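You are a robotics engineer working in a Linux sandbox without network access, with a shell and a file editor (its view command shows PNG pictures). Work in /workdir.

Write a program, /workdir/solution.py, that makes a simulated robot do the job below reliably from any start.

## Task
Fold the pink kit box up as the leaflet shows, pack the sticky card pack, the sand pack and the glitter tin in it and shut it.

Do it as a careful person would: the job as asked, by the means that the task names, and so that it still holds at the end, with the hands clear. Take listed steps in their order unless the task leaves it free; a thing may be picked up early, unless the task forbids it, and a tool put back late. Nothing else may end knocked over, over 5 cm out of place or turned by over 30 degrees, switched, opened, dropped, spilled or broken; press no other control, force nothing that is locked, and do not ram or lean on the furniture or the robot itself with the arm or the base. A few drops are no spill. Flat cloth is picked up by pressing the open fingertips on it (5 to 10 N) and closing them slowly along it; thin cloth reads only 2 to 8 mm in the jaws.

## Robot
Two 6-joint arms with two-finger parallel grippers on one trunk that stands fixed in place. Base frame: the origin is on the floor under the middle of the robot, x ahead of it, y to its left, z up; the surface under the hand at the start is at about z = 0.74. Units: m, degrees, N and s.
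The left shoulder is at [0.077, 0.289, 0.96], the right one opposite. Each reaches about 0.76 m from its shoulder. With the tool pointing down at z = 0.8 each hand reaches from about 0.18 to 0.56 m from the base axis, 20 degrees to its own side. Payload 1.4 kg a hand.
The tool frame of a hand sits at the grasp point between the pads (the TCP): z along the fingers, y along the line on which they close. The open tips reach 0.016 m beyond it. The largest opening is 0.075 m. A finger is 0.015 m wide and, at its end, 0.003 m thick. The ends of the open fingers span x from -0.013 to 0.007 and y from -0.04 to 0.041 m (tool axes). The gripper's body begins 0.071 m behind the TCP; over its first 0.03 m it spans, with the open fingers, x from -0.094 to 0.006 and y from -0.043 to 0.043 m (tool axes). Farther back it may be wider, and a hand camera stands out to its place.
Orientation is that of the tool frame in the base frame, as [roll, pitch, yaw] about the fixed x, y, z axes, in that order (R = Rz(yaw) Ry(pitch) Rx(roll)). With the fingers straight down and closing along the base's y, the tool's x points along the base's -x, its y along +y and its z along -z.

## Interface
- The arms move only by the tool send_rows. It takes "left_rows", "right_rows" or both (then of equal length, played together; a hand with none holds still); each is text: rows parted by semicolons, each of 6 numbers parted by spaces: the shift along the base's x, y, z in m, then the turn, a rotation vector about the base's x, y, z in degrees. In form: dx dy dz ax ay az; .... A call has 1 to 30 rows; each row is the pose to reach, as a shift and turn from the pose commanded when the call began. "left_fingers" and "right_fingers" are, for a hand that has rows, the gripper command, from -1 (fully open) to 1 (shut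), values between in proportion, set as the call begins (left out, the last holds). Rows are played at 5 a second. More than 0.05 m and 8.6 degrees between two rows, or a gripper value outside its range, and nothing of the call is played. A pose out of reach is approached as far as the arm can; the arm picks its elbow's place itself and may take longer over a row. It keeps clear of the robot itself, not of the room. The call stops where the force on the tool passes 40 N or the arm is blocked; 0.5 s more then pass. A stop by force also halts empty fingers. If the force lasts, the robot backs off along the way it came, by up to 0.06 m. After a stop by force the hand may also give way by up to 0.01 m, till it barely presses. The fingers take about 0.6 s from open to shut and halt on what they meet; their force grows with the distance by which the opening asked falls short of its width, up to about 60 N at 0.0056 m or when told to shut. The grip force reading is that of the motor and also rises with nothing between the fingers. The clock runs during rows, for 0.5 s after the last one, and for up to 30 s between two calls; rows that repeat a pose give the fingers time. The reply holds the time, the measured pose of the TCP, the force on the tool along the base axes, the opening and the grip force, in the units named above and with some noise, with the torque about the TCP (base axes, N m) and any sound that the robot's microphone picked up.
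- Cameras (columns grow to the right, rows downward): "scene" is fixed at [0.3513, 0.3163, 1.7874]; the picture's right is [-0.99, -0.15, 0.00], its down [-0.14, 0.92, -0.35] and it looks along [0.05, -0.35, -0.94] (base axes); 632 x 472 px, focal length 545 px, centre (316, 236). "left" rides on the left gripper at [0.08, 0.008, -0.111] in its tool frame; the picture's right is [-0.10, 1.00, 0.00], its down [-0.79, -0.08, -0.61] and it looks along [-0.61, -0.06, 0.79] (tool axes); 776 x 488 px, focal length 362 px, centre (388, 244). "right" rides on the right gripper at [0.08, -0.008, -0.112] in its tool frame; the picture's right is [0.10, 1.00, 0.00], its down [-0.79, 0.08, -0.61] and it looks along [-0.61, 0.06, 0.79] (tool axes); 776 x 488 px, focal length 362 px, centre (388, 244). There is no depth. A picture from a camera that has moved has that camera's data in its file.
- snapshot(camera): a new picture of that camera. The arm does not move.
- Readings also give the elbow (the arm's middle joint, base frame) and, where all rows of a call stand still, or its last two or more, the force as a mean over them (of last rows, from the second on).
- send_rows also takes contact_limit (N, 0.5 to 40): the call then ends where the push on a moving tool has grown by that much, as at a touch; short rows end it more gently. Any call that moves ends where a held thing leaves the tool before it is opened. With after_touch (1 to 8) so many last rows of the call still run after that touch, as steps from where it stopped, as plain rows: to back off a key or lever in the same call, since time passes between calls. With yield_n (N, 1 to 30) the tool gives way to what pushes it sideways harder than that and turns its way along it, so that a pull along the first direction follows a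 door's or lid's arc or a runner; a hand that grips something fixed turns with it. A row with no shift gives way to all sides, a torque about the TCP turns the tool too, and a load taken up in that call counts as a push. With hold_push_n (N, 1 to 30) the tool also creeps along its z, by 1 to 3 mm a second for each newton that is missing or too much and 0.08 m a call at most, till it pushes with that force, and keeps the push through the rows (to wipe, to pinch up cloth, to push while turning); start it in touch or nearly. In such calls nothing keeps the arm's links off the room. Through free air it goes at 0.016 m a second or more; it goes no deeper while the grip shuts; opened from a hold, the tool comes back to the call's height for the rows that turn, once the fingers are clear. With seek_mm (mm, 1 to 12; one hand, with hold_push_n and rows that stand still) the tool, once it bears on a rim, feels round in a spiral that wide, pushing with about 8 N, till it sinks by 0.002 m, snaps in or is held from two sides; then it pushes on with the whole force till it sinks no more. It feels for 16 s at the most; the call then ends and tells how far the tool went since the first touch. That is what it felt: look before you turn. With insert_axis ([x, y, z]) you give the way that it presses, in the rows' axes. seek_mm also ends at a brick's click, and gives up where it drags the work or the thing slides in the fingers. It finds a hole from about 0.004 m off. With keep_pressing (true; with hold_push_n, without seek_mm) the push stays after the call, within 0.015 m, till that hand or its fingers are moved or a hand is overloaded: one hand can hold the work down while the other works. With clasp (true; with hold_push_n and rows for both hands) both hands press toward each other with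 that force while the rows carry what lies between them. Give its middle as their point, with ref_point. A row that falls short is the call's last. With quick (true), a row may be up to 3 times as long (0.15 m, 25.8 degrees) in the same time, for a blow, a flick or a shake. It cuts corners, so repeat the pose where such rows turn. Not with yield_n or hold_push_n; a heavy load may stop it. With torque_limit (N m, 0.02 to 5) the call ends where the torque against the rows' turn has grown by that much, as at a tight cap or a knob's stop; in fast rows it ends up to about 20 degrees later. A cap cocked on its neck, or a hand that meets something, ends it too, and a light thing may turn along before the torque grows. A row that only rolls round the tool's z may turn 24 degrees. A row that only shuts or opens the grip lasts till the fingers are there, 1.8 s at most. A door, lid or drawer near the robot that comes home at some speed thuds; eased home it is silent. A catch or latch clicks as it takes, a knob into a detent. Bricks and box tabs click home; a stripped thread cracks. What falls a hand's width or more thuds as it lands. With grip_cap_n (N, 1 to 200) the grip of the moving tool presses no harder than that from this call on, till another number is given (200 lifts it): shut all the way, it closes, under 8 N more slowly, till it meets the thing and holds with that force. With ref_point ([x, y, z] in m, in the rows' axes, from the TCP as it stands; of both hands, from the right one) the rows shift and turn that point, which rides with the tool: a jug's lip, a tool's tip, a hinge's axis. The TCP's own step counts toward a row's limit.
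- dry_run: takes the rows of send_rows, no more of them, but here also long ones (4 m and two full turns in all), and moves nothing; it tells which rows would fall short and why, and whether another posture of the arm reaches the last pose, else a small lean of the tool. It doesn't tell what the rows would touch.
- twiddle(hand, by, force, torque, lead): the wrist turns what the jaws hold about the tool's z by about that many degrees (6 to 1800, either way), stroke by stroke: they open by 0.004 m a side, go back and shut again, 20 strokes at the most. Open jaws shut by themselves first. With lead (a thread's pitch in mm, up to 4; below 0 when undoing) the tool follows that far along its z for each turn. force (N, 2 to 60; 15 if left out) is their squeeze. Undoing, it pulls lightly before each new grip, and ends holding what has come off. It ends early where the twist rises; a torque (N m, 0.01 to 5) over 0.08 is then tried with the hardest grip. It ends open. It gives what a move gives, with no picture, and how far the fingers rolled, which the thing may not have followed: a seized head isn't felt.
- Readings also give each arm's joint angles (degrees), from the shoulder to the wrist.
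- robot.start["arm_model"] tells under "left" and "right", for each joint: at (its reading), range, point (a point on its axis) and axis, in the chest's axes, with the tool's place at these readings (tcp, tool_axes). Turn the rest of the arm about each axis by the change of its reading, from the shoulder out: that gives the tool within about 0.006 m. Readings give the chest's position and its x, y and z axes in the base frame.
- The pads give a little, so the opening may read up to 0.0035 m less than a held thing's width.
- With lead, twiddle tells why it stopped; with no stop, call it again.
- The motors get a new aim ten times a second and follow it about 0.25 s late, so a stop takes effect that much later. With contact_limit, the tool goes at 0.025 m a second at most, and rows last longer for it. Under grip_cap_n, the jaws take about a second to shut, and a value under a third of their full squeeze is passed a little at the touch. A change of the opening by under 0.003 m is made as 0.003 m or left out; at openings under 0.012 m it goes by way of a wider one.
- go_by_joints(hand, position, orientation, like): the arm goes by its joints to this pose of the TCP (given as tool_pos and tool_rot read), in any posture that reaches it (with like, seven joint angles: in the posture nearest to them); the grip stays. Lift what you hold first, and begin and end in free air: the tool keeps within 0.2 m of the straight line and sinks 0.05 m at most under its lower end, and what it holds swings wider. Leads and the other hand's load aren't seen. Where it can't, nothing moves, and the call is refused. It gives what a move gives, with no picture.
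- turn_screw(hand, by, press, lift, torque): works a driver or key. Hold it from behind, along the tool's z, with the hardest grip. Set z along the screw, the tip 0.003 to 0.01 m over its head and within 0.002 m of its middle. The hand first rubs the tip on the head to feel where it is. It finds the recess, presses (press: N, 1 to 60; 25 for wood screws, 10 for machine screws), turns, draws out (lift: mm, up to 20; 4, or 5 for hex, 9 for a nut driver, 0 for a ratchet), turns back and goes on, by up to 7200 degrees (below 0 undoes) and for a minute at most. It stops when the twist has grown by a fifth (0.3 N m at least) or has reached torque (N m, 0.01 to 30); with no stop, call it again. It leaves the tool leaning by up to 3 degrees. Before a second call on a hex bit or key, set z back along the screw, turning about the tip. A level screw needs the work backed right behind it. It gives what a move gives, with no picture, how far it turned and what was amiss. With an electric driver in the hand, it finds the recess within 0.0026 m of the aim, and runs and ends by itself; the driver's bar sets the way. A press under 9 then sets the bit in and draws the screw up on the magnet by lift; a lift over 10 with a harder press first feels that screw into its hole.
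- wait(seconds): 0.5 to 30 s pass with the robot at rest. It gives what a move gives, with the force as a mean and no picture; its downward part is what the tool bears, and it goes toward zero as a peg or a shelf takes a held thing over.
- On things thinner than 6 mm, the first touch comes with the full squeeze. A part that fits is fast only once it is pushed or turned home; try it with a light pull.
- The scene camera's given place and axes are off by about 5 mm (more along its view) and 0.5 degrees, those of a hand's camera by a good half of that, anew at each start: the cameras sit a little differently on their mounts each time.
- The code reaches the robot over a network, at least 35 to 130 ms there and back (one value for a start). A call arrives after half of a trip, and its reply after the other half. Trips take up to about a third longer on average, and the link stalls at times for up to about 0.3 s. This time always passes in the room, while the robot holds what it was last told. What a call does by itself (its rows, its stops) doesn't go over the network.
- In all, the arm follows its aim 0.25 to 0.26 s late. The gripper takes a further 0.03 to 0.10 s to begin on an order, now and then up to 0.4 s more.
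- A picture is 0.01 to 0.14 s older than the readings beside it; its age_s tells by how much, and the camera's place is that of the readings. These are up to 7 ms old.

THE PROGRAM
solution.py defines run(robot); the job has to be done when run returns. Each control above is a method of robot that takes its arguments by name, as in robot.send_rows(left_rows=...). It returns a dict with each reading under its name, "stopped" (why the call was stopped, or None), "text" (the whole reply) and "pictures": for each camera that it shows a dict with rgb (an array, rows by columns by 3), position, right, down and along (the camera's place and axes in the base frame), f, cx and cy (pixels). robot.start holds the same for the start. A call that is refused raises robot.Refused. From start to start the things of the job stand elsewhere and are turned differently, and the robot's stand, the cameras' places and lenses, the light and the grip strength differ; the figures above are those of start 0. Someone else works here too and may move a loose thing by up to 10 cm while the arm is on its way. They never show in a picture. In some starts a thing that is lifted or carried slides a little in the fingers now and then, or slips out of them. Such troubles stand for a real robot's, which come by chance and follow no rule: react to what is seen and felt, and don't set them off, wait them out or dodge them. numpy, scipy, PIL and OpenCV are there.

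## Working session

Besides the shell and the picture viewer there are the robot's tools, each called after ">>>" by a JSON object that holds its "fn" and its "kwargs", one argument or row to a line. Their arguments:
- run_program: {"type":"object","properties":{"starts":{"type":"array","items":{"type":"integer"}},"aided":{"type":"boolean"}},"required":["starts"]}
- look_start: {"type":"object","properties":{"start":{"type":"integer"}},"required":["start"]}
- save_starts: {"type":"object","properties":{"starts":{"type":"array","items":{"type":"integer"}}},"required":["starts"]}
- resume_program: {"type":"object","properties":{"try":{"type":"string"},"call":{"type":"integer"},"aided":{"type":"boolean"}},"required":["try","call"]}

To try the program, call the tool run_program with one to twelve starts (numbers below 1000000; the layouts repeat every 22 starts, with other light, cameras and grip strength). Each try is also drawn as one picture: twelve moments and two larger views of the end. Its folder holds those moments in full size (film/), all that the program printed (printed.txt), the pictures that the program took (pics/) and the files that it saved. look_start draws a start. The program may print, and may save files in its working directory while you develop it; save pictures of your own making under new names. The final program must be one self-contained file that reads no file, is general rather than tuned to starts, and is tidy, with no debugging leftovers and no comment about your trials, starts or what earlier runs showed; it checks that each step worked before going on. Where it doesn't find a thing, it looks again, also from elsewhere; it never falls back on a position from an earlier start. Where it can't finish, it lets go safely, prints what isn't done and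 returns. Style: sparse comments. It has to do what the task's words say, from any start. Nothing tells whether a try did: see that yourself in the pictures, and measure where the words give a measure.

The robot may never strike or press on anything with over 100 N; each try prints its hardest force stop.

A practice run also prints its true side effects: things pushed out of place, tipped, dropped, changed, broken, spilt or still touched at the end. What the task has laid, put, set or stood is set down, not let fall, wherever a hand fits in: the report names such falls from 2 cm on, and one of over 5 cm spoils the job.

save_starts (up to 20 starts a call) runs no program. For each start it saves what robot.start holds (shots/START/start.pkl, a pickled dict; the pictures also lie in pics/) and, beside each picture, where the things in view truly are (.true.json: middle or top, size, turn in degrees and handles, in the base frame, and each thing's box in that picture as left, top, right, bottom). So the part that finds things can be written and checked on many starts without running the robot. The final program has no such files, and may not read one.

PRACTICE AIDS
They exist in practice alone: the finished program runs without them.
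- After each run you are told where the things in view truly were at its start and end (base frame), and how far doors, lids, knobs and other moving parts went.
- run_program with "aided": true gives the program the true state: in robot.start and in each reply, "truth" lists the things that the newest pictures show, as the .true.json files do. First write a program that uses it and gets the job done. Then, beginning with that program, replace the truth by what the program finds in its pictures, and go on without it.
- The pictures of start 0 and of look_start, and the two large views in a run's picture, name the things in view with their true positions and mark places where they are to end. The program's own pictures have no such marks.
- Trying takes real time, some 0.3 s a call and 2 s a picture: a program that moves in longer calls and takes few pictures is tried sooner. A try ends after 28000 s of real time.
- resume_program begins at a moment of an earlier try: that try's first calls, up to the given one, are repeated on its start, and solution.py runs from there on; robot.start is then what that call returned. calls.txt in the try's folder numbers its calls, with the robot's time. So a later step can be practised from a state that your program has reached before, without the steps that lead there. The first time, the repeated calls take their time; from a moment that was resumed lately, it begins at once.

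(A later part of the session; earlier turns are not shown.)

```bash
cd /workdir; ls; cat solution.py; cat mock.py; cat o.sh
```

```text
__pycache__
blank.py
core.py
dev.py
dev_old.py
feas.py
film.py
kin.py
mock.py
model.py
o.sh
pics
poses.py
runs
shots
solution.py
start0
steps.py
tmp
tools_m.py
import sys
sys.path.insert(0,'/workdir')
from steps import *
def run(robot):
    b,L,R=begin(robot,345);box=Box.lying(.411,-.020,-179)
    raise_lid(b,box,L,R)
    for l in (38,48,58,66,72,76,80,84,88,90):
        R.move(on_lid(box,86,l,f=2.8,down=1),step=.015);st(b,box,R,l)
import sys,glob,os,pickle,re,runpy;sys.path.insert(0,'/workdir')
from dev import *
import dev,feas
call=int(re.search(r'begin\(robot,(\d+)',open('/workdir/solution.py').read()).group(1))
d,memo,_=pickle.load(open(max(glob.glob('/workdir/tmp/st/%d_*.pkl'%call),key=os.path.getmtime),'rb'))
class M:
    Refused=Exception
    def __init__(s): s.c={h:d[h]['command'] for h in SIDE};s.start=s.r();s.w=[]
    def r(s):
        o=dict(time=0,text='',stopped=None,truth=memo.get('truth',[]),pictures={k:None for k in('scene','left','right')})
        for h,(p,R) in s.c.items(): o.update({h+'_tool_pos':p,h+'_tool_rot':Rot.from_matrix(R).as_euler('xyz',degrees=True),h+'_joint angles':np.insert(inverse(h,p,R),2,0),h+'_finger_gap':.002,h+'_gripper_force':0})
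        return o
    def send_rows(s,**k):
        rows={h:np.array([x.split() for x in k[h+'_rows'].split(';')],float) for h in SIDE if h+'_rows' in k};c0=dict(s.c);w=[]
        for i in range(len(list(rows.values())[0])):
            for h in rows: s.c[h]=(c0[h][0]+rows[h][i,:3],turn(rows[h][i,3:])@c0[h][1])
            A={h:Aim(*s.c[h],point=ZERO) for h in SIDE};w+=[[*feas.check(h,A[h]),feas.apart(A['left'],A['right'])] for h in rows]
        w=np.min(w,0)
        if w[0]<8 or w[1]<0 or w[2]<15 or w[3]<10: print('MOCK',list(rows),w.round(),[f.lineno for f in __import__('traceback').extract_stack() if 'steps' in f.filename or 'solution' in f.filename],file=sys.stderr)
        return s.r()
    def wait(s,**k): return s.r()
    snapshot=wait
dev.Tap.save=False;os.chdir('/workdir/tmp')
runpy.run_path('/workdir/solution.py')['run'](M());print('mock ok',file=sys.stderr)
#!/bin/bash
R=$(ls -d /workdir/runs/* | tail -1); echo $R; cat $R/out.txt | cut -c1-${1:-250}; grep -A30 Traceback $R/printed.txt | tail -6
grep SAVED $R/out.txt | while read a n t; do echo -n "$n: "; grep -E " $t s| $t " $R/calls.txt | cut -c1-60 | tail -1; done
```

```bash
cd /workdir; cat core.py; cat model.py; cat poses.py
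```

```text
import numpy as np
from scipy.spatial.transform import Rotation as Rot

TABLE = 0.74
SIDE = {'left': 1, 'right': -1}
OTHER = {'left': 'right', 'right': 'left'}
LIMITS = np.array([[-148, 173], [-88, 118], [2, 175], [-88, 88], [2, 178], [-118, 118.]])
STIFFNESS = np.array([4.4, 7.1, 4.4, .39, .33, .18])
FRICTION = np.array([.08, .24, .14, .45, .55, .62])
FLEX = np.array([.01, .028, .01, .44, .43, .1])
FLANGE = np.array([[0, 0, 1.], [0, 1, 0], [-1, 0, 0]])
DOWN = np.diag([-1., 1, -1])
TIP = np.array([.0015, 0, .014])
ZERO = np.zeros(3)
# Arm errors: joint offsets, base shift, base tilt, link lengths, sag, camera shift, camera turn.
ERROR_MEAN = np.r_[0, .65, -.1, 0, 0, 0, 0, 0, -3.3, 0, -1, -1.7, -1.4, -.5, 0, .28, .05, .44, .43, 0, np.zeros(6)]
ERROR_SD = np.r_[1, .5, .5, 2, 2, 2.5, 10, 6, 3, .15, .2, .8, .8, .6, .01, .1, .1, .15, .15, .05, [2.7] * 3, [.25] * 3]


class Failed(Exception):
    pass


def sin(a):
    return np.sin(np.radians(a))


def cos(a):
    return np.cos(np.radians(a))


def atan2(y, x):
    return np.degrees(np.arctan2(y, x))


def wrap(a):
    return (a + 180) % 360 - 180


def unit(v):
    return np.asarray(v, float) / np.linalg.norm(v)


def rot_x(a):
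    return np.array([[1., 0, 0], [0, cos(a), -sin(a)], [0, sin(a), cos(a)]])


def rot_y(a):
    return np.array([[cos(a), 0, sin(a)], [0, 1., 0], [-sin(a), 0, cos(a)]])


def rot_z(a):
    return np.array([[cos(a), -sin(a), 0], [sin(a), cos(a), 0], [0, 0, 1.]])


def turn(v):
    return Rot.from_rotvec(np.radians(v)).as_matrix()


def turn_of(R):
    return np.degrees(Rot.from_matrix(R).as_rotvec())


def frame(z, x):
    """Tool axes with the fingers along z and the camera side towards x."""
    z = unit(z)
    x = unit(x - np.dot(x, z) * z)
    return np.c_[x, np.cross(z, x), z]


def arm_base(hand):
    return np.array([.06, .3 * SIDE[hand], .96])


def chain(hand, q, link=ZERO):
    """Joint points, joint axes and the tool's pose."""
    s, base = SIDE[hand], arm_base(hand)
    R0 = rot_z(-s * q[0])
    shoulder = base + R0 @ [.02, 0, 0]
    R1 = R0 @ rot_y(q[1])
    elbow = shoulder + R1 @ [0, 0, .264 + link[0]]
    R2 = R1 @ rot_y(q[2] - 90)
    fore = elbow + R2 @ [.245 + link[1], 0, .06 + .24 * link[1]]
    R3 = R2 @ rot_y(q[3])
    wrist = fore + R3 @ [.074 + link[2], 0, 0]
    R4 = R3 @ rot_z(s * (q[4] - 90))
    R5 = R4 @ rot_x(-s * q[5])
    points = np.array([base, shoulder, elbow, fore, wrist, wrist])
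    axes = np.array([[0, 0, -s], R0[:, 1], R0[:, 1], R0[:, 1], s * R3[:, 2], -s * R4[:, 0]])
    return points, axes, wrist + R5 @ [.1663, 0, -.044], R5 @ FLANGE


def inverse(hand, p, R):
    s = SIDE[hand]
    w = p - .1663 * R[:, 2] - .044 * R[:, 0] - arm_base(hand)
    yaw = atan2(w[1], w[0])
    z = rot_z(-yaw) @ R[:, 2]
    pitch, swing = atan2(-z[2], z[0]), np.degrees(np.arcsin(np.clip(z[1], -1, 1)))
    M = (rot_z(yaw) @ rot_y(pitch) @ rot_z(swing)).T @ R @ FLANGE.T
    r, u = np.hypot(w[0], w[1]) - .02 - .074 * cos(pitch), w[2] + .074 * sin(pitch)
    upper, fore = .264, np.hypot(.245, .06)
    c = (r * r + u * u - upper ** 2 - fore ** 2) / (2 * upper * fore)
    if abs(c) > 1:
        return None
    bend = np.degrees(np.arccos(c))
    shoulder = atan2(r, u) - atan2(fore * sin(bend), upper + fore * c)
    elbow = bend + atan2(.06, .245)
    return np.array([-s * yaw, shoulder, elbow, pitch - shoulder - elbow + 90, 90 + s * swing,
                     -s * atan2(M[2, 1], M[1, 1])])


def margin(hand, p, R):
    q = inverse(hand, p, R)
    return -99 if q is None else min(np.min(q - LIMITS[:, 0]), np.min(LIMITS[:, 1] - q), q[2] - 20)


def levers(hand, q, point):
    """Joint torques for each newton at a point of the tool."""
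    points, axes, p, R = chain(hand, q)
    return np.cross(axes, p + R @ point - points)


def gravity(hand, q):
    P, A, p, R = chain(hand, q)
    masses = [(1.47, (P[1] + P[2]) / 2), (.98, (P[2] + P[3]) / 2),
              (.47, P[3] + (P[4] - P[3]) * .676 + SIDE[hand] * A[4] * .03),
              (.4, P[4] + R[:, 2] * .01), (.7, p - R @ [.035, 0, .09])]
    torque = np.zeros(6)
    for j, (mass, centre) in enumerate(masses, 2):
        d = centre - P[:j]
        torque[:j] -= 9.81 * mass * (A[:j, 0] * d[:, 1] - A[:j, 1] * d[:, 0])
    return torque / [1, 10, 5, 1, 1, 1]


def true_pose(hand, q, error):
    p, R = chain(hand, q + error[:6] + error[14:20] * gravity(hand, q), error[11:14] / 1000)[2:]
    tilt = turn([error[9], error[10], 0])
    return arm_base(hand) + tilt @ (p - arm_base(hand)) + error[6:9] / 1000, tilt @ R


def camera_pose(hand, q, error):
    s = SIDE[hand]
    p, R = true_pose(hand, q, error)
    mount = frame([-.6088, -.0596 * s, .791], np.array([-.0974 * s, .9952, 0]))
    return p + R @ (np.array([.0803, .0078 * s, -.1119]) + error[20:23] / 1000), R @ turn(error[23:26]) @ mount


class Aim:
    """A pose of a point of the tool, and the force and torque that it is to exert there."""

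    def __init__(self, p, R, force=ZERO, point=TIP, torque=ZERO):
        self.p, self.R, self.point = np.array(p, float), R, np.array(point, float)
        self.force, self.torque = np.array(force, float), np.array(torque, float)

    def tcp(self):
        return self.p - self.R @ self.point

    def moved(self, shift=ZERO, force=ZERO):
        return Aim(self.p + shift, self.R, force, self.point)

    def towards(self, end, step):
        p = self.tcp() + self.R @ end.point
        v = turn_of(end.R @ self.R.T)
        n = max(np.linalg.norm(end.p - p) / step, np.linalg.norm(end.tcp() - self.tcp()) / .04,
                np.linalg.norm(v) / 6.5, np.linalg.norm(end.force - self.force) / 5)
        n = max(1, int(np.ceil(n - 1e-3)))
        return [Aim(p + (end.p - p) * t, turn(v * t) @ self.R, self.force + (end.force - self.force) * t, end.point,
                    self.torque + (end.torque - self.torque) * t) for t in np.arange(1, n + 1) / n]


class Arm:
    def __init__(self, bot, hand):
        self.bot, self.hand = bot, hand
        self.error, self.cov = ERROR_MEAN.copy(), np.diag(ERROR_SD ** 2)
        self.resume()

    def resume(self):
        self.command = self.reading()
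        self.wanted, self.lead = self.joints(), np.zeros(6)
        self.aim = Aim(*true_pose(self.hand, self.wanted, self.error), point=ZERO)

    def reading(self):
        last = self.bot.last
        return (np.array(last[self.hand + '_tool_pos']),
                Rot.from_euler('xyz', last[self.hand + '_tool_rot'], degrees=True).as_matrix())

    def joints(self):
        coarse = np.delete(self.bot.last[self.hand + '_joint angles'], 2)
        fine = inverse(self.hand, *self.reading())
        return fine if fine is not None and abs(fine - coarse).max() < 1 else coarse

    def gap(self):
        return self.bot.last[self.hand + '_finger_gap'] * 1000

    def force(self):
        """The force that the tool exerts, from how far the joints trail their command."""
        q, commanded = self.joints(), inverse(self.hand, *self.command)
        if commanded is None:
            return ZERO
        A = levers(self.hand, q, self.aim.point) / (STIFFNESS * FRICTION)[:, None]
        return np.linalg.lstsq(A, (commanded - q - self.lead) / FRICTION, rcond=None)[0]

    def pose(self, point=None):
        q = self.joints()
        q = q - FLEX * (levers(self.hand, q, self.aim.point) @ self.force())
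        p, R = true_pose(self.hand, q, self.error)
        return p + R @ (self.aim.point if point is None else point), R

    def solve(self, aim):
        p, R = aim.tcp(), aim.R
        for _ in range(3):
            q = inverse(self.hand, p, R)
            if q is None:
                raise Failed('a pose is out of reach')
            at, axes = true_pose(self.hand, q, self.error)
            p, R = p + aim.tcp() - at, aim.R @ axes.T @ R
        if np.any(q < LIMITS[:, 0]) or np.any(q > LIMITS[:, 1]):
            raise Failed('a pose is out of reach %s' % q)
        return q

    def loaded(self, q, aim):
        torque = levers(self.hand, q, aim.point) @ aim.force + chain(self.hand, q)[1] @ aim.torque
        return chain(self.hand, q + self.lead + torque * (1 / STIFFNESS + FLEX))[2:]

    def plan(self, aims, step):
        """Commanded poses that lead the joints by their friction and by the load."""
        poses = []
        for end in aims:
            for self.aim in self.aim.towards(end, step):
                q = self.solve(self.aim)
                self.lead = np.clip(self.lead + 2 * (q - self.wanted), -FRICTION, FRICTION)
                self.wanted = q
                poses.append(self.loaded(q, self.aim))
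        return poses

    def move(self, *aims, step=.04, grip=None, **options):
        return self.bot.play({self: self.plan(aims, step)}, {self: grip}, **options)

    def settle(self, rounds=2, within=.0007):
        bias = np.zeros(6)
        for k in range(rounds):
            miss = self.wanted - self.joints()
            if np.linalg.norm(np.radians(miss) @ levers(self.hand, self.wanted, self.aim.point)) < within:
                break
            off = abs(miss) > .3 * FRICTION
            same = off & (self.lead * miss > .9 * FRICTION * abs(miss))
            bias += np.clip(miss, -FRICTION, FRICTION) * same
            self.lead = np.where(off, FRICTION * np.sign(miss), self.lead)
            self.bot.play({self: [self.loaded(self.wanted + bias, self.aim)]})

    def grip(self, gap, **options):
        self.bot.play({self: [self.command] * 3}, {self: gap}, **options)

    def go(self, aim, grip=None):
        """Goes by the joints, through free air."""
        start, q = self.wanted, self.solve(aim)
        n = int(max(abs(q - start).max() / 6, np.linalg.norm(aim.tcp() - self.aim.tcp()) / .04)) + 1
        self.aim, self.wanted, self.lead = aim, q, np.clip(2 * (q - start), -FRICTION, FRICTION)
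        path = [chain(self.hand, start + (q - start) * t + self.lead)[2:] for t in np.arange(1, n + 1) / n]
        return self.bot.play({self: path}, {self: grip})


class Bot:
    def __init__(self, robot):
        self.robot, self.last = robot, robot.start
        if 'left_tool_pos' not in self.last:
            self.last = robot.wait(seconds=.5)
        self.arms = {hand: Arm(self, hand) for hand in SIDE}

    def play(self, paths, grips=None, **options):
        """Sends commanded poses as rows; returns whether all were played."""
        paths = {arm: self.divided([arm.command] + path) for arm, path in paths.items()}
        count = max(map(len, paths.values()))
        for k in range(0, count, 30):
            call = dict(options)
            for arm, path in paths.items():
                part = (path + path[-1:] * (count - len(path)))[k:k + 30]
                p0, R0 = arm.command
                call[arm.hand + '_rows'] = '; '.join(
                    '%.5f %.5f %.5f %.3f %.3f %.3f' % (*(p - p0), *turn_of(R @ R0.T)) for p, R in part)
                if (grips or {}).get(arm) is not None:
                    call[arm.hand + '_fingers'] = float(np.clip(1 - grips[arm] / 37.5, -1, 1))
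                arm.command = part[-1]
            self.last = self.robot.send_rows(**call)
            if 'heard' in self.last: print('HEARD', self.last['heard'])
            if self.last['stopped'] or 'short by' in self.last['text']:
                print('STOP', self.last['stopped'], [l for l in self.last['text'].split('\n') if 'short' in l])
                for arm in paths:
                    arm.resume()
                return False
        return True

    @staticmethod
    def divided(poses):
        out = []
        for (p0, R0), (p1, R1) in zip(poses, poses[1:]):
            v = turn_of(R1 @ R0.T)
            n = int(max(np.linalg.norm(p1 - p0) / .048, np.linalg.norm(v) / 8.3)) + 1
            out += [(p0 + (p1 - p0) * k / n, turn(v * k / n) @ R0) for k in range(1, n + 1)]
        return out
from core import *

# The blank, in mm: x across, y from the front wall to the lid, z from the middle of the card.
CARD = 2.4
UP = np.array([0, 0, 1.])
HAND = {-1: 'left ', 1: 'right '}


def mirrored(half):
    return half + [(-x, y) for x, y in half[::-1]]


def blank():
    """For each panel: its parent, a point on its crease, the way that it extends, and its outline."""
    panels = {
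        'base': (None, (0, 0), (0, 1), mirrored([(76.5, -69), (76.5, 69)])),
        'front wall': ('base', (0, -69), (0, -1), mirrored([(77.5, -114), (77.5, -69)])),
        'wall top': ('front wall', (0, -114), (0, -1), mirrored([(73.5, -121), (73.5, -114)])),
        'inner wall': ('wall top', (0, -121), (0, -1),
                       mirrored([(22, -163.4), (25, -166.4), (57, -166.4), (60, -163.4), (70.6, -163.4), (73.5, -121)])),
        'back wall': ('base', (0, 69), (0, 1), mirrored([(76.5, 69), (76.5, 114)])),
        'lid': ('back wall', (0, 114), (0, 1), mirrored([(72.2, 114), (72.2, 242)])),
        'lid flap': ('lid', (0, 242), (0, 1), mirrored([(66.8, 242), (55.4, 277.8)]))}
    for s, name in HAND.items():
        for panel, parent, crease, way, outline in (
                ('side', 'base', (76.5, 0), (1, 0), [(76.5, -66), (121.1, -66), (121.1, 66), (76.5, 66)]),
                ('front ear', name + 'side', (100, -66), (0, -1),
                 [(79.5, -66), (79.5, -124.1), (109.2, -124.1), (119.3, -103.8), (119.3, -66)]),
                ('back ear', name + 'side', (100, 66), (0, 1),
                 [(119.3, 66), (119.3, 97.8), (109.2, 117.6), (79.5, 117.6), (79.5, 66)]),
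                ('lid wing', 'lid', (72.2, 178), (1, 0),
                 [(72.2, 119), (78, 120.6), (85.8, 125.3), (93.8, 134.1), (101.7, 146.2), (108.7, 160.3),
                  (108.7, 220.3), (72.2, 234.5)])):
            panels[name + panel] = (parent, (s * crease[0], crease[1]), (s * way[0], way[1]),
                                    [(s * x, y) for x, y in outline[::s]])
    return {name: (parent, np.r_[crease, 0.], np.r_[way, 0.], np.c_[outline, np.zeros(len(outline))])
            for name, (parent, crease, way, outline) in panels.items()}


PANELS = blank()


class Box:
    """The pose of the box and the angles of its creases."""

    def __init__(self, centre, R, angles=None):
        self.centre, self.R = np.array(centre, float), R
        self.angles = dict(dict.fromkeys(PANELS, 0.), **(angles or {}))

    @staticmethod
    def lying(x, y, yaw, angles=None):
        return Box([x, y, TABLE + CARD / 2000], rot_z(yaw), angles)

    def yaw(self):
        return atan2(self.R[1, 0], self.R[0, 0])

    def bent(self, angles):
        return Box(self.centre, self.R, dict(self.angles, **angles))

    def tipped(self, panel, angle):
        """The box turned up about the crease of a panel that stays where it is."""
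        crease, way = PANELS[panel][1:3]
        R = self.R @ turn(np.cross(UP, way) * angle)
        return Box(self.centre + (self.R - R) @ crease / 1000, R, dict(self.angles, **{panel: self.angles[panel] + angle}))

    def place(self, panel):
        parent, crease, way, _ = PANELS[panel]
        if parent is None:
            return self.centre, self.R
        p, R = self.place(parent)
        folded = R @ turn(np.cross(way, UP) * self.angles[panel])
        return p + (R - folded) @ crease / 1000, folded

    def at(self, point, panel='base'):
        p, R = self.place(panel)
        return p + np.asarray(point, float) @ R.T / 1000

    def local(self, p):
        return (p - self.centre) @ self.R * 1000

    def aim(self, point, axes, panel='base', force=ZERO, tip=TIP):
        return Aim(self.at(point, panel), self.place(panel)[1] @ axes, self.R @ np.array(force, float), tip)
from model import *
X,Y=np.eye(3)[:2]
def on_side(box,s,a=None,y=0,lean=20,r=22,force=ZERO):
    """fingers astride side s, pointing towards +y by lean"""
    n=HAND[s]+'side';box=box if a is None else box.bent({n:a})
    return box.aim((s*(76.5+r),y,0),frame([-s*cos(lean),sin(lean),0],-Y*np.sign(lean)),n,force)
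def ear_push(box,s,e,a,lean=42,r=40,off=5):
    """e=-1 front, +1 back"""
    n=HAND[s]+('front ear' if e<0 else 'back ear');p=box.bent({n:a}).at((s*(76.5+21),e*(66+r),-off),n)
    return Aim(p,box.R@frame([0,-e*sin(lean),-cos(lean)],e*Y))
def hook(box,phi,gap=None,tilt=None,xs=1,fw=90,r=35,x=0):
    b=box.bent({'front wall':fw,'wall top':phi/2,'inner wall':phi/2})
    I=box.local(b.at((x,-121-r,-1.2),'inner wall'));O=np.array([x,-70.2,22])
    t=np.clip(atan2(*(I-O)[:0:-1]),0,60) if tilt is None else tilt
    g=(I[1]-O[1])/cos(t) if gap is None else gap
    R=frame([0,sin(t),-cos(t)],X*xs)
    return box.aim(I,R,tip=TIP+[0,np.sign(R[1,1]+R[2,1])*g/2000,0]),g,t
def on_panel(box,n,a=None,u=0,lean=20,r=22,force=ZERO,xs=None):
    """fingers astride panel n; lean>0 points along cross(UP,way); the camera is on the lower side unless xs=-1"""
    _,c,way,_=PANELS[n];t=np.cross(UP,way);box=box if a is None else box.bent({n:a})
    return box.aim(c+way*r+t*u,frame(-way*cos(lean)+t*sin(lean),-t*np.sign(lean)*(xs or 1)),n,force)
```

```bash
cd /workdir; cat steps.py; cat dev.py; cat feas.py
```

```text
from dev import *
def land(b,box,arm,at,R,pt=TIP,gap=None,high=60,go=True):
    at=np.array(at,float);A=lambda v,f=ZERO:box.aim(v,R,force=f,tip=pt)
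    (arm.go if go else arm.move)(A(at+UP*high));arm.move(A(at+UP*5),grip=gap);arm.settle()
    arm.move(A(at-UP*3.5),step=.003)
    for i in range(3):
        p=box.local(arm.pose()[0])
        if p[2]-box.local(arm.aim.p)[2]>1.6: break
        arm.move(arm.aim.moved(-UP*.002))
    return np.array([at[0],at[1],p[2]+.3])
def hold(b,box,arm,at,away,tilt=30,press=22,gap=75,high=70):
    away=np.array([*away,0.]);R=frame(-away*sin(tilt)-UP*cos(tilt),away)
    p=land(b,box,arm,[*at,1.2],R,gap=gap,high=high);arm.move(box.aim(p,R,force=-UP*press));return arm.aim
def against(b,arm,holder,aims,step=.04,share=.6,grip=None):
    rows=[];hrows=[];base=holder.aim
    for end in aims:
        for a in arm.aim.towards(end,step):
            rows+=arm.plan([a],1)[-1:];f=-a.force*share;f[2]=base.force[2]
            hrows+=holder.plan([base.moved(force=f)],1)[-1:]
    return b.play({arm:rows,holder:hrows},{arm:grip})
def drag(b,box,arm,goal,at=(0,0),x=(0,-1,0),press=9,tilt=0):
    x=np.array(x,float);R=frame(-x*sin(tilt)-UP*cos(tilt),x);p=land(b,box,arm,[*at,1.2],R,gap=75)
    a0=box.aim(p,R,force=-UP*press);a1=goal.aim(p,R,force=-UP*press);d=a1.p-a0.p;t=wrap(goal.yaw()-box.yaw())
    n=np.hypot(np.linalg.norm(d),np.radians(t)*.04);f=d/n*.6*press;tq=UP*np.radians(t)*.04/n*.6*press*.04
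    arm.move(a0,Aim(a0.p,a0.R,a0.force+f,torque=tq),Aim(a1.p,a1.R,a1.force+f,torque=tq),step=.012);st(b,goal,arm,'dragged')
    arm.move(a1.moved(),a1.moved(UP*.07))
def lever(b,box,arm,holder,s,peak=22,push=8):
    out=s*X;T=lambda t:frame(-out*sin(t)-UP*cos(t),-Y);R=T(8);pt=pad(np.sign(R[:,1]@out));length=197.5
    A=lambda v,f=ZERO,t=8:box.aim(v,T(t),force=f,tip=pt);edge=out*121.1-UP*1.2
    z=land(b,box,arm,edge+out*7,R,pt,75)[2];edge[2]=z
    arm.move(A(edge+out*7-UP*.3),A(edge-out*8-UP*.3),step=.003);e=box.local(arm.pose()[0]);st(b,box,arm,'z %.1f touch %s'%(z,e));e[2]=z
    arm.aim=A(e,-out*3);arm.wanted=arm.solve(arm.aim)
    def at(a,n=push):
        along=out*cos(a)+UP*sin(a);normal=UP*cos(a)-out*sin(a)
        return A(e+(along-out)*length,-along*n+normal*min(1,a/20),np.interp(a,[12,peak],[8,4]))
    against(b,arm,holder,[at(0)],share=.4)
    path=np.r_[np.cumsum([2,2,3,4,5]),np.arange(24,np.radians(peak)*length,8),np.radians(peak)*length]/length*57.3
    against(b,arm,holder,map(at,path),share=.4);wait(b,2);st(b,box,arm,'peak')
    against(b,arm,holder,[at(12),at(10,0).moved(),A(e+out*20+UP*35)],step=.015,share=.4);st(b,box,arm,'off')
def first_side(b,box,W,H,s,tilt=33):
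    A=HAND[-s]+'side';B=HAND[s]+'side'
    def under(a,r,t=40):
        R=frame([-s*sin(t),0,-cos(t)],-Y)
        return box.aim(np.array([-s*76.5,0,0])+np.array([s*cos(a),0,sin(a)])*r,R,tip=pad(np.sign(R[0,1]*s)))
    W.move(under(8,222),under(1,215),under(1,182),step=.02);st(b,box,W,'under')
    W.move(*[under(a,178) for a in (10,20,tilt-3)],step=.02);st(b,box,W,tilt)
    up=box.tipped(A,tilt);W.move(on_side(up,s,12,lean=10),step=.012,grip=0);wait(b,1.5);st(b,box,W,'grip')
    H.move(H.aim.moved(),back(H.aim,70));home(H);st(b,box,W,'free')
    W.move(*[on_side(box.tipped(A,tilt*(1-t)),s,12+76*t) for t in np.linspace(0,1,6)[1:]],step=.02);st(b,box,W,'down')
def overfold(b,box,W,s,a0,peak=150,**k):
    W.move(*[on_side(box,s,a,force=-UP*3,**k) for a in np.linspace(a0,peak,8)]);wait(b,3);st(b,box,W,'peak')
    W.move(*[on_side(box,s,a,**k) for a in np.linspace(peak,88,5)])
def release(b,box,W,gap=25):
    W.grip(gap);W.move(back(W.aim,60));st(b,box,W,'released')
def take(b,box,arm,aim,go=True,gap=30):
    arm.move(*([] if go else [lifted(back(aim,35),25)]),back(aim,35),grip=gap) if not go else (arm.go(lifted(back(aim,35),25)),arm.move(back(aim,35),grip=gap));arm.move(aim,step=.02);arm.settle();arm.grip(0);st(b,box,arm,'taken')
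def pry1(b,box,arm,s,peak=45,press=16,squeeze=12,lean=0,xs=-1,y=0):
    out=s*X;G=58
    def A(t,z=0,f=0,gap=G):
        R=turn(np.cross(out,UP)*t)@frame([0,sin(lean),-cos(lean)],Y*xs)
        return box.aim(out*71+Y*y+UP*(1.2+z),R,force=-UP*f,tip=pad(-np.sign(R[:,1]@out),gap+3))
    arm.go(A(-3.5,60));arm.move(A(-3.5,6),grip=G);arm.settle();arm.move(A(-3.5,-3),step=.003);st(b,box,arm,'down')
    z=box.local(arm.pose()[0])[2]-1.2
    arm.move(A(-3.5,z,press));st(b,box,arm,'press %.1f'%z)
    arm.move(A(-3.5,z,press,48.6),grip=0,grip_cap_n=squeeze);arm.grip(0);st(b,box,arm,'squeeze %s'%b.last[arm.hand+'_gripper_force'])
    for t0,t1 in ((0,10),(15,25),(30,peak)):
        arm.move(*[A(t,z,press,48.6) for t in np.arange(t0,t1+1,2.5)]);st(b,box,arm,'%d %s'%(t1,b.last[arm.hand+'_gripper_force']))
    wait(b,2);arm.move(A(25,z,press,48.6));st(b,box,arm,'back');arm.move(A(25,z,4,60),grip=60,grip_cap_n=200);arm.move(A(10,60));st(b,box,arm,'off')
def between(a,b,t):
    return Box.lying(*(a.centre+(b.centre-a.centre)*t)[:2],a.yaw()+wrap(b.yaw()-a.yaw())*t,a.angles)
def carry(b,box,arm,goal,pose):
    n=int(max(abs(wrap(goal.yaw()-box.yaw()))/6,np.linalg.norm(goal.centre-box.centre)/.02))+1
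    arm.move(*[lifted(pose(between(box,goal,t)),4) for t in np.linspace(0,1,n+1)],pose(goal));arm.settle();st(b,goal,arm,'carried');return goal
def ear(b,box,arm,s,e,peak=162,a0=-11):
    P=lambda a,**k:ear_push(box,s,e,a,**k)
    arm.move(lifted(P(a0,off=14),50),grip=0);arm.move(P(a0,off=14))
    arm.move(*[P(a) for a in np.arange(a0,90,10)],P(90));st(b,box,arm,90)
    arm.move(*[P(a) for a in np.arange(100,peak,10)],P(peak));wait(b,2.5);st(b,box,arm,peak)
    arm.move(*[P(a) for a in (135,115,95,75)],lifted(P(75),50));st(b,box,arm,'ear done')
def holdside(b,box,arm,s,y,lean,go=False,press=8):
    take(b,box,arm,on_side(box,s,88,y=y,lean=lean),go=go);arm.move(on_side(box,s,88,y=y,lean=lean,force=-UP*press))
def letgo(b,box,arm):
    arm.move(arm.aim.moved());release(b,box,arm)
def front_up(b,box,W,H,xs=1,t=57):
    R=frame([0,sin(t),-cos(t)],X*xs);held=H.aim;up=np.sign(R[2,1])
    P=lambda a,r,f=0:box.aim(box.local(box.bent({'front wall':a}).at((0,-69-r,-1.2),'front wall')),R,force=f*np.array([0,sin(a),cos(a)]),tip=TIP+[0,up*.003,0])
    S=lambda y,z:box.aim((0,y,z),R)
    W.go(S(-200,70));H.move(lifted(held.moved(),40),step=.02);st(b,box,H,'lifted')
    W.move(S(-195,8),grip=0);W.settle();W.move(S(-150,8));st(b,box,W,'under')
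    H.move(held.moved(),held,step=.01);st(b,box,H,'lowered')
    W.move(*[P(a,78,min(4,a/6)) for a in np.arange(15,91,15)],step=.02);st(b,box,W,'front up')
def rolling(box,phi,xs=1,r=26,gap=None,M=.3):
    wt=min(phi*.6,90);iw=phi-wt;bx=box.bent({'front wall':90,'wall top':wt,'inner wall':iw})
    I=box.local(bx.at((0,-121-r,-1.2),'inner wall'));zo=min(26,I[2])
    t=np.clip(atan2(I[2]-zo,I[1]+70.2),0,57);g=min((I[1]+70.2)/cos(t) if phi>60 else 99,phi*.75) if gap is None else gap
    R=frame([0,sin(t),-cos(t)],X*xs);Fi=M*1000/(r+7*(phi<130));Fo=max(0,(M*1000-Fi*(r+7*cos(iw)+45*cos(phi)))/26)
    return box.aim(I,R,force=[0,Fi*cos(phi)+Fo*.7,-Fi*sin(phi)],tip=TIP+[0,np.sign(R[1,1]+R[2,1])*(g/2+np.interp(phi,[20,60],[3,0]))/1000,0]),g
def roll_in(b,box,W,xs=1):
    for phi in np.arange(0,181,15):
        a,g=rolling(box,phi,xs);W.move(a,grip=g if phi<180 else 0,step=.006,grip_cap_n=40 if phi==180 else 200);st(b,box,W,'%d %.0f %.0f'%(phi,g,b.last[W.hand+'_gripper_force']))
def on_front(box,x=0,z=24,xs=1,force=ZERO,lean=0):
    return box.aim((x,-65.5,z),frame([-xs*sin(lean)*0+sin(lean),0,-cos(lean)],X*xs),force=force)
def prebend(b,box,W,a=28):
    P=lambda t,f=2:on_front(box.tipped('back wall',t),force=-UP*f)
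    W.move(*[P(t) for t in np.linspace(0,a,6)]);wait(b,2);st(b,box,W,'tipped');W.move(*[P(t,0) for t in np.linspace(a,0,6)])
def carry(b,box,arm,goal,pose,lift=14):
    n=int(max(abs(wrap(goal.yaw()-box.yaw()))/6,np.linalg.norm(goal.centre-box.centre)/.02))+1
    arm.move(*[lifted(pose(between(box,goal,t)),lift) for t in np.linspace(0,1,n+1)]);arm.settle();arm.move(pose(goal));st(b,goal,arm,'carried');return goal
def flapfold(b,box,arm,n,peak,u,lean,r=20,a0=36,gap=34,xs=None):
    flat=box.bent({'back wall':0,'lid':0});P=lambda a,bx=flat,**k:on_panel(bx,n,a,u,lean,r,xs=xs,**k)
    a=P(a0);p=box.at(box.bent({}).local(box.centre)+PANELS[n][1]+PANELS[n][2]*r+np.cross(UP,PANELS[n][2])*u,n)
    up=p[2]-flat.at(PANELS[n][1])[2];low=Aim(p-UP*.007,a.R,point=pad(np.sign(-a.R[2,1]),gap));low.p[2]=max(low.p[2],TABLE+.004)
    out=low.moved(box.R@PANELS[n][2]*.026)
    arm.go(lifted(out,60));arm.move(out,grip=gap);arm.settle();arm.move(low,step=.01);st(b,box,arm,'low %.0f'%(up*1000))
    arm.move(a.moved(UP*up*.5),grip=0,step=.005);arm.grip(0);st(b,box,arm,'grip')
    arm.move(*[P(t,force=-UP*3) for t in np.linspace(a0,peak,8)]);wait(b,3);st(b,box,arm,'peak')
    arm.move(*[P(t) for t in np.linspace(peak,.65*(peak-12),5)]);release(b,box,arm)
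def prebend(b,box,W,H,a=32,xs=1,t=55):
    R=rot_z(-15)@frame([0,-sin(t),-cos(t)],X*xs);held=W.aim.moved();up=np.sign(R[2,1])
    P=lambda a,r=190,f=0:box.aim(box.local(box.bent({'back wall':a}).at((0,69+r,-1.2),'back wall')),R,force=f*np.array([0,-sin(a),cos(a)]),tip=TIP+[0,up*.003,0])
    S=lambda y,z:box.aim((0,y,z),R)
    H.go(S(305,70));W.move(lifted(held,35),step=.02);st(b,box,W,'lifted')
    H.move(S(300,8),grip=0);H.settle();H.move(S(255,8));st(b,box,H,'under')
    W.move(held,held.moved(force=-UP*6),step=.01)
    H.move(*[P(v,f=1.5) for v in np.linspace(8,a,4)],step=.02);wait(b,2);st(b,box,H,'bent')
    H.move(*[P(v) for v in np.linspace(a,6,4)],S(305,22),S(305,70));st(b,box,H,'off');W.move(held)
import feas
def pack(b,box,arm,name,width,slot,cam):
    t=truth(b)[name];p=np.array([*t['centre'][:2],TABLE+.004]);best=[]
    for yaw in (np.arange(0,360,15) if 'tin' in name else t['yaw']+np.array([0,180])):
        for lx in (20,):
          for ly in (0,8):
            for sx in(1,):
              for sy in (1,-1):
                R=rot_z(yaw)@rot_y(sx*lx)@rot_x(sy*ly)@frame(-UP,X);a=Aim(p+UP*width*sin(ly)/2000,R)
                best.append((min(feas.worst([(arm.hand,a),(arm.hand,lifted(a,60))])[0],20)-lx*.3-ly*.6,sx*lx,a))
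    _,lx,a=max(best,key=lambda v:v[0]);print(name,_,lx)
    arm.go(lifted(a,60));arm.move(lifted(a,25),grip=width+16);arm.settle();arm.move(a,step=.012);arm.grip(0,grip_cap_n=12);arm.grip(0);arm.move(lifted(a,60));st(b,box,arm,'picked')
    g=box.aim((*slot,5.2),rot_z(cam)@rot_y(lx)@frame(-UP,X));arm.go(lifted(g,80));arm.move(lifted(g,48));arm.settle();arm.move(lifted(g,8),step=.02);arm.settle();arm.move(lifted(g,-1),step=.004)
    arm.grip(width+6,grip_cap_n=200);arm.move(lifted(g,80));print(box.local(np.array(truth(b)[name]['centre'])),truth(b)[name]['yaw']-box.yaw());home(arm)
def on_lid(box,bw,lid,d=108,f=2.5,down=0,x=0):
    psi=bw+lid;t=np.interp(psi,[100,165],[55,20]);R=rot_z(-25*t/55)@frame([0,-sin(t),-cos(t)],X-UP*.25)
    p=box.local(box.bent({'back wall':bw,'lid':lid}).at((x,114+d,-1.2),'lid'))
    return box.aim(p,R,force=f*np.array([0,-sin(psi),cos(psi)])-UP*down,tip=TIP+[0,np.sign(R[2,1])*np.interp(psi,[110,150],[.003,-.001]),0])
def raise_lid(b,box,W,H):
    grip=box.aim((48,-65.5,26),frame([-sin(42),0,-cos(42)],X));take(b,box,W,grip);W.move(grip.moved(force=-UP*6))
    a=on_lid(box,0,0);S=lambda y,z:box.aim((0,y,z),a.R)
    H.go(S(270,70));H.move(S(265,6),grip=0);H.settle();H.move(S(232,5),step=.01);st(b,box,H,'under')
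    for seg in ([(15,3),(30,8),(45,12)],[(60,14),(75,16),(88,18)],[(88,28)]):
        H.move(*[on_lid(box,*v,f=2 if v[0]<88 else 2.6,down=v[1]>20) for v in seg],step=.02);st(b,box,H,seg[-1])
    W.move(W.aim.moved(),grip=24);W.move(back(W.aim,70),step=.02);st(b,box,H,'W out');W.move(W.aim.moved(box.R@(-Y*.1)))
import pickle,sys,cv2,hashlib,os
from poses import *
np.set_printoptions(precision=1,suppress=True,linewidth=200)
def quiet(): sys.stdout=open('out.txt','w',buffering=1)
def truth(b): return {t['name'].replace('pink kit box ',''):t for t in b.last.get('truth',[])}
def truebox(b):
    T=truth(b);t=T['pink kit box'];A=[(0,0)];W=[t['centre'][:2]]
    for n in ('back wall','front wall','left side','right side'):
        if n in T: A.append(PANELS[n][1][:2]);W.append(T[n]['pivot'][:2])
    A=np.array(A)/1000;W=np.array(W);yaw=t['yaw']
    return Box.lying(*(W-A@rot_z(yaw)[:2,:2].T).mean(0),yaw,{n:T[n]['now'] for n in PANELS if 'now' in T.get(n,{})})
def ang(b): return ' '.join('%s=%.0f'%(''.join(w[0] for w in n.split()),t['now']) for n,t in sorted(truth(b).items()) if abs(t.get('now',0))>1.5)
def now(b,n): return truth(b).get(n,{}).get('now',np.nan)
def st(b,box,arm=None,m=''):
    t=truth(b).get('pink kit box');s=''
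    if t: s='box %s %.0f %g'%(box.local(np.array(t['centre'])).round().astype(int),wrap(t['yaw']-box.yaw()),t['tilt'])
    if arm: s='e%s F%s g%.1f '%((box.R.T@(arm.pose()[0]-arm.aim.p)*1000).round().astype(int),(box.R.T@arm.force()).round().astype(int),arm.gap())+s
    snd=[l for l in b.last['text'].split('\n') if 'sound' in l or 'click' in l or 'heard' in l]
    print('#%d'%getattr(b.robot,'n',0),m,s,ang(b),*snd)
def snap(b,c):
    r=b.robot.snapshot(camera=c)
    if r.get('truth'): b.last=dict(b.last,truth=r['truth'])
    return r['pictures'][c]
def home(a): a.go(Aim([.25,.5*SIDE[a.hand],.98],DOWN,point=ZERO))
def pad(sign,gap=75): return TIP+[0,sign*gap/2000,0]
def key(r): return hashlib.md5(str((r['time'],list(r['left_tool_pos']),list(r['right_tool_pos']))).encode()).hexdigest()[:12]
class Tap:
    save=True
    def __init__(s,robot,b,n=0): s.robot=robot;s.b=b;s.Refused=robot.Refused;s.start=robot.start;s.n=n
    def __getattr__(s,name):
        def call(**kw):
            r=getattr(s.robot,name)(**kw);s.n+=1
            if s.save and 'left_tool_pos' in r and name!='dry_run':
                pickle.dump(({h:{k:v for k,v in a.__dict__.items() if k!='bot'} for h,a in s.b.arms.items()},dict(s.b.memo,truth=r.get('truth'),at=np.r_[r['left_tool_pos'],r['right_tool_pos']]),s.n),open('/workdir/tmp/st/%d_%s.pkl'%(s.n,key(r)),'wb'))
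            return r
        return call
def begin(robot,call,name=None):
    quiet();b=Bot(robot);b.memo={}
    if name:
        d=pickle.load(open('/workdir/tmp/%s.pkl'%name,'rb'))
        for h,a in b.arms.items(): a.error=d['x'][h];a.cov=d['P'][h];a.resume();a.command=d['cmd'][h]
    else:
        import glob
        C=[pickle.load(open(f,'rb')) for f in sorted(glob.glob('/workdir/tmp/st/%d_*.pkl'%call),key=os.path.getmtime)[::-1]]
        d,b.memo,call=min(C,key=lambda c:np.linalg.norm(c[1]['at']-np.r_[robot.start['left_tool_pos'],robot.start['right_tool_pos']]) if 'at' in c[1] else .002+round(sum(np.linalg.norm(c[0][h]['command'][0]-robot.start[h+'_tool_pos']) for h in SIDE)/.03))
        for h,a in b.arms.items(): a.__dict__.update(d[h])
    b.robot=Tap(robot,b,call);return b,b.arms['left'],b.arms['right']
def wait(b,t): b.last=b.robot.wait(seconds=t)
def back(a,mm): return a.moved(-a.R[:,2]*mm/1000)
def lifted(a,mm): return a.moved(UP*mm/1000)
from model import *
np.set_printoptions(precision=2,suppress=True,linewidth=200)
def ring(c,r,ax):
    a=np.arange(8)*45;u=np.eye(3)[(ax+1)%3];v=np.eye(3)[(ax+2)%3]
    return [np.array(c)+r*(cos(t)*u+sin(t)*v) for t in a]
def handpts(g,hand):
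    P=[]
    for s in (1,-1):
        P+=[(7,s*(g/2+11),-22),(7,s*(g/2+24),-52),(7,s*(g/2+24),-70),(-60,s*(g/2+10),-55),(-94,s*43,-71),(6,s*43,-71),(-94,s*43,-101),(6,s*43,-101)]
    P+=ring((-44,0,-101),30,2)+ring((-44,0,-150),32,2)+ring((-44,0,-195),35,2)
    y=8*SIDE[hand]
    P+=[(x,y+dy,z) for x,z in [(64,-124),(97,-99),(111,-117),(78,-142)] for dy in (-22,22)]+[(20,0,-128),(45,0,-128)]
    return np.array(P,float)/1000
def body(hand,a,g=0):
    p,R=a.tcp(),a.R;q=inverse(hand,p,R);H=p+handpts(g,hand)@R.T
    if q is None: return H,np.zeros((1,3))+9
    P=chain(hand,q)[0];t=np.linspace(0,1,7)[:,None]
    return H,np.vstack([P[2]+(P[3]-P[2])*t,P[4]])
def check(hand,a,g=0):
    H,A=body(hand,a,g);m=margin(hand,a.tcp(),a.R)
    table=min(H[:,2].min()-TABLE,A[:,2].min()-.04-TABLE)*1000
    plate=min(np.max(np.c_[H[:,0]-.16,H[:,2]-.90],1).min(),np.max(np.c_[A[:,0]-.16,A[:,2]-.90],1).min()-.04)*1000
    return m,table,plate
def apart(a,b,ga=0,gb=0):
    from scipy.spatial.distance import cdist
    H1,A1=body('left',a,ga);H2,A2=body('right',b,gb)
    return min(cdist(H1,H2).min()-.01,cdist(H1,A2).min()-.04,cdist(A1,H2).min()-.04,cdist(A1,A2).min()-.08)*1000
def worst(L): return np.array([check(*x) for x in L]).min(0)
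def fingerpts(g):
    P=[]
    for z in np.r_[15:-70:-5]:
        lo=np.interp(z,[-71,-55,9,15],[-94,-60,-13,-5]);t=np.interp(z,[-52,-22,14],[24,11,3])
        for x in np.linspace(lo,7,int((7-lo)/6)+2):
            for y in np.linspace(0,t,int(t/6)+2):
                if y in (0,t) or x in (lo,7): P+=[(x,g/2+y,z),(x,-g/2-y,z)]
    P+=[(x,y,-71) for x in np.linspace(-94,6,11) for y in np.linspace(-43,43,10)]
    return np.array(P)/1000
def gaps(box,a,g,hand='left',under=12):
    H=a.tcp()+np.vstack([fingerpts(g),handpts(g,hand)])@a.R.T;out={}
    for n,(par,cr,way,O) in PANELS.items():
        p,R=box.place(n);Q=(H-p)@R*1000
        import cv2
        V=cv2.convexHull(O[:,:2].astype('f4'))[:,0];E=np.roll(V,-1,0)-V;N=np.c_[E[:,1],-E[:,0]];N/=np.linalg.norm(N,axis=1)[:,None]
        d=(Q[:,:2]@N.T-(V*N).sum(1)).max(1);z=abs(Q[:,2])-1.2
        m=np.hypot(d.clip(0),z.clip(0)).min()
        if m<under: out[''.join(w[0] for w in n.split())]=round(float(m))
    return out
```

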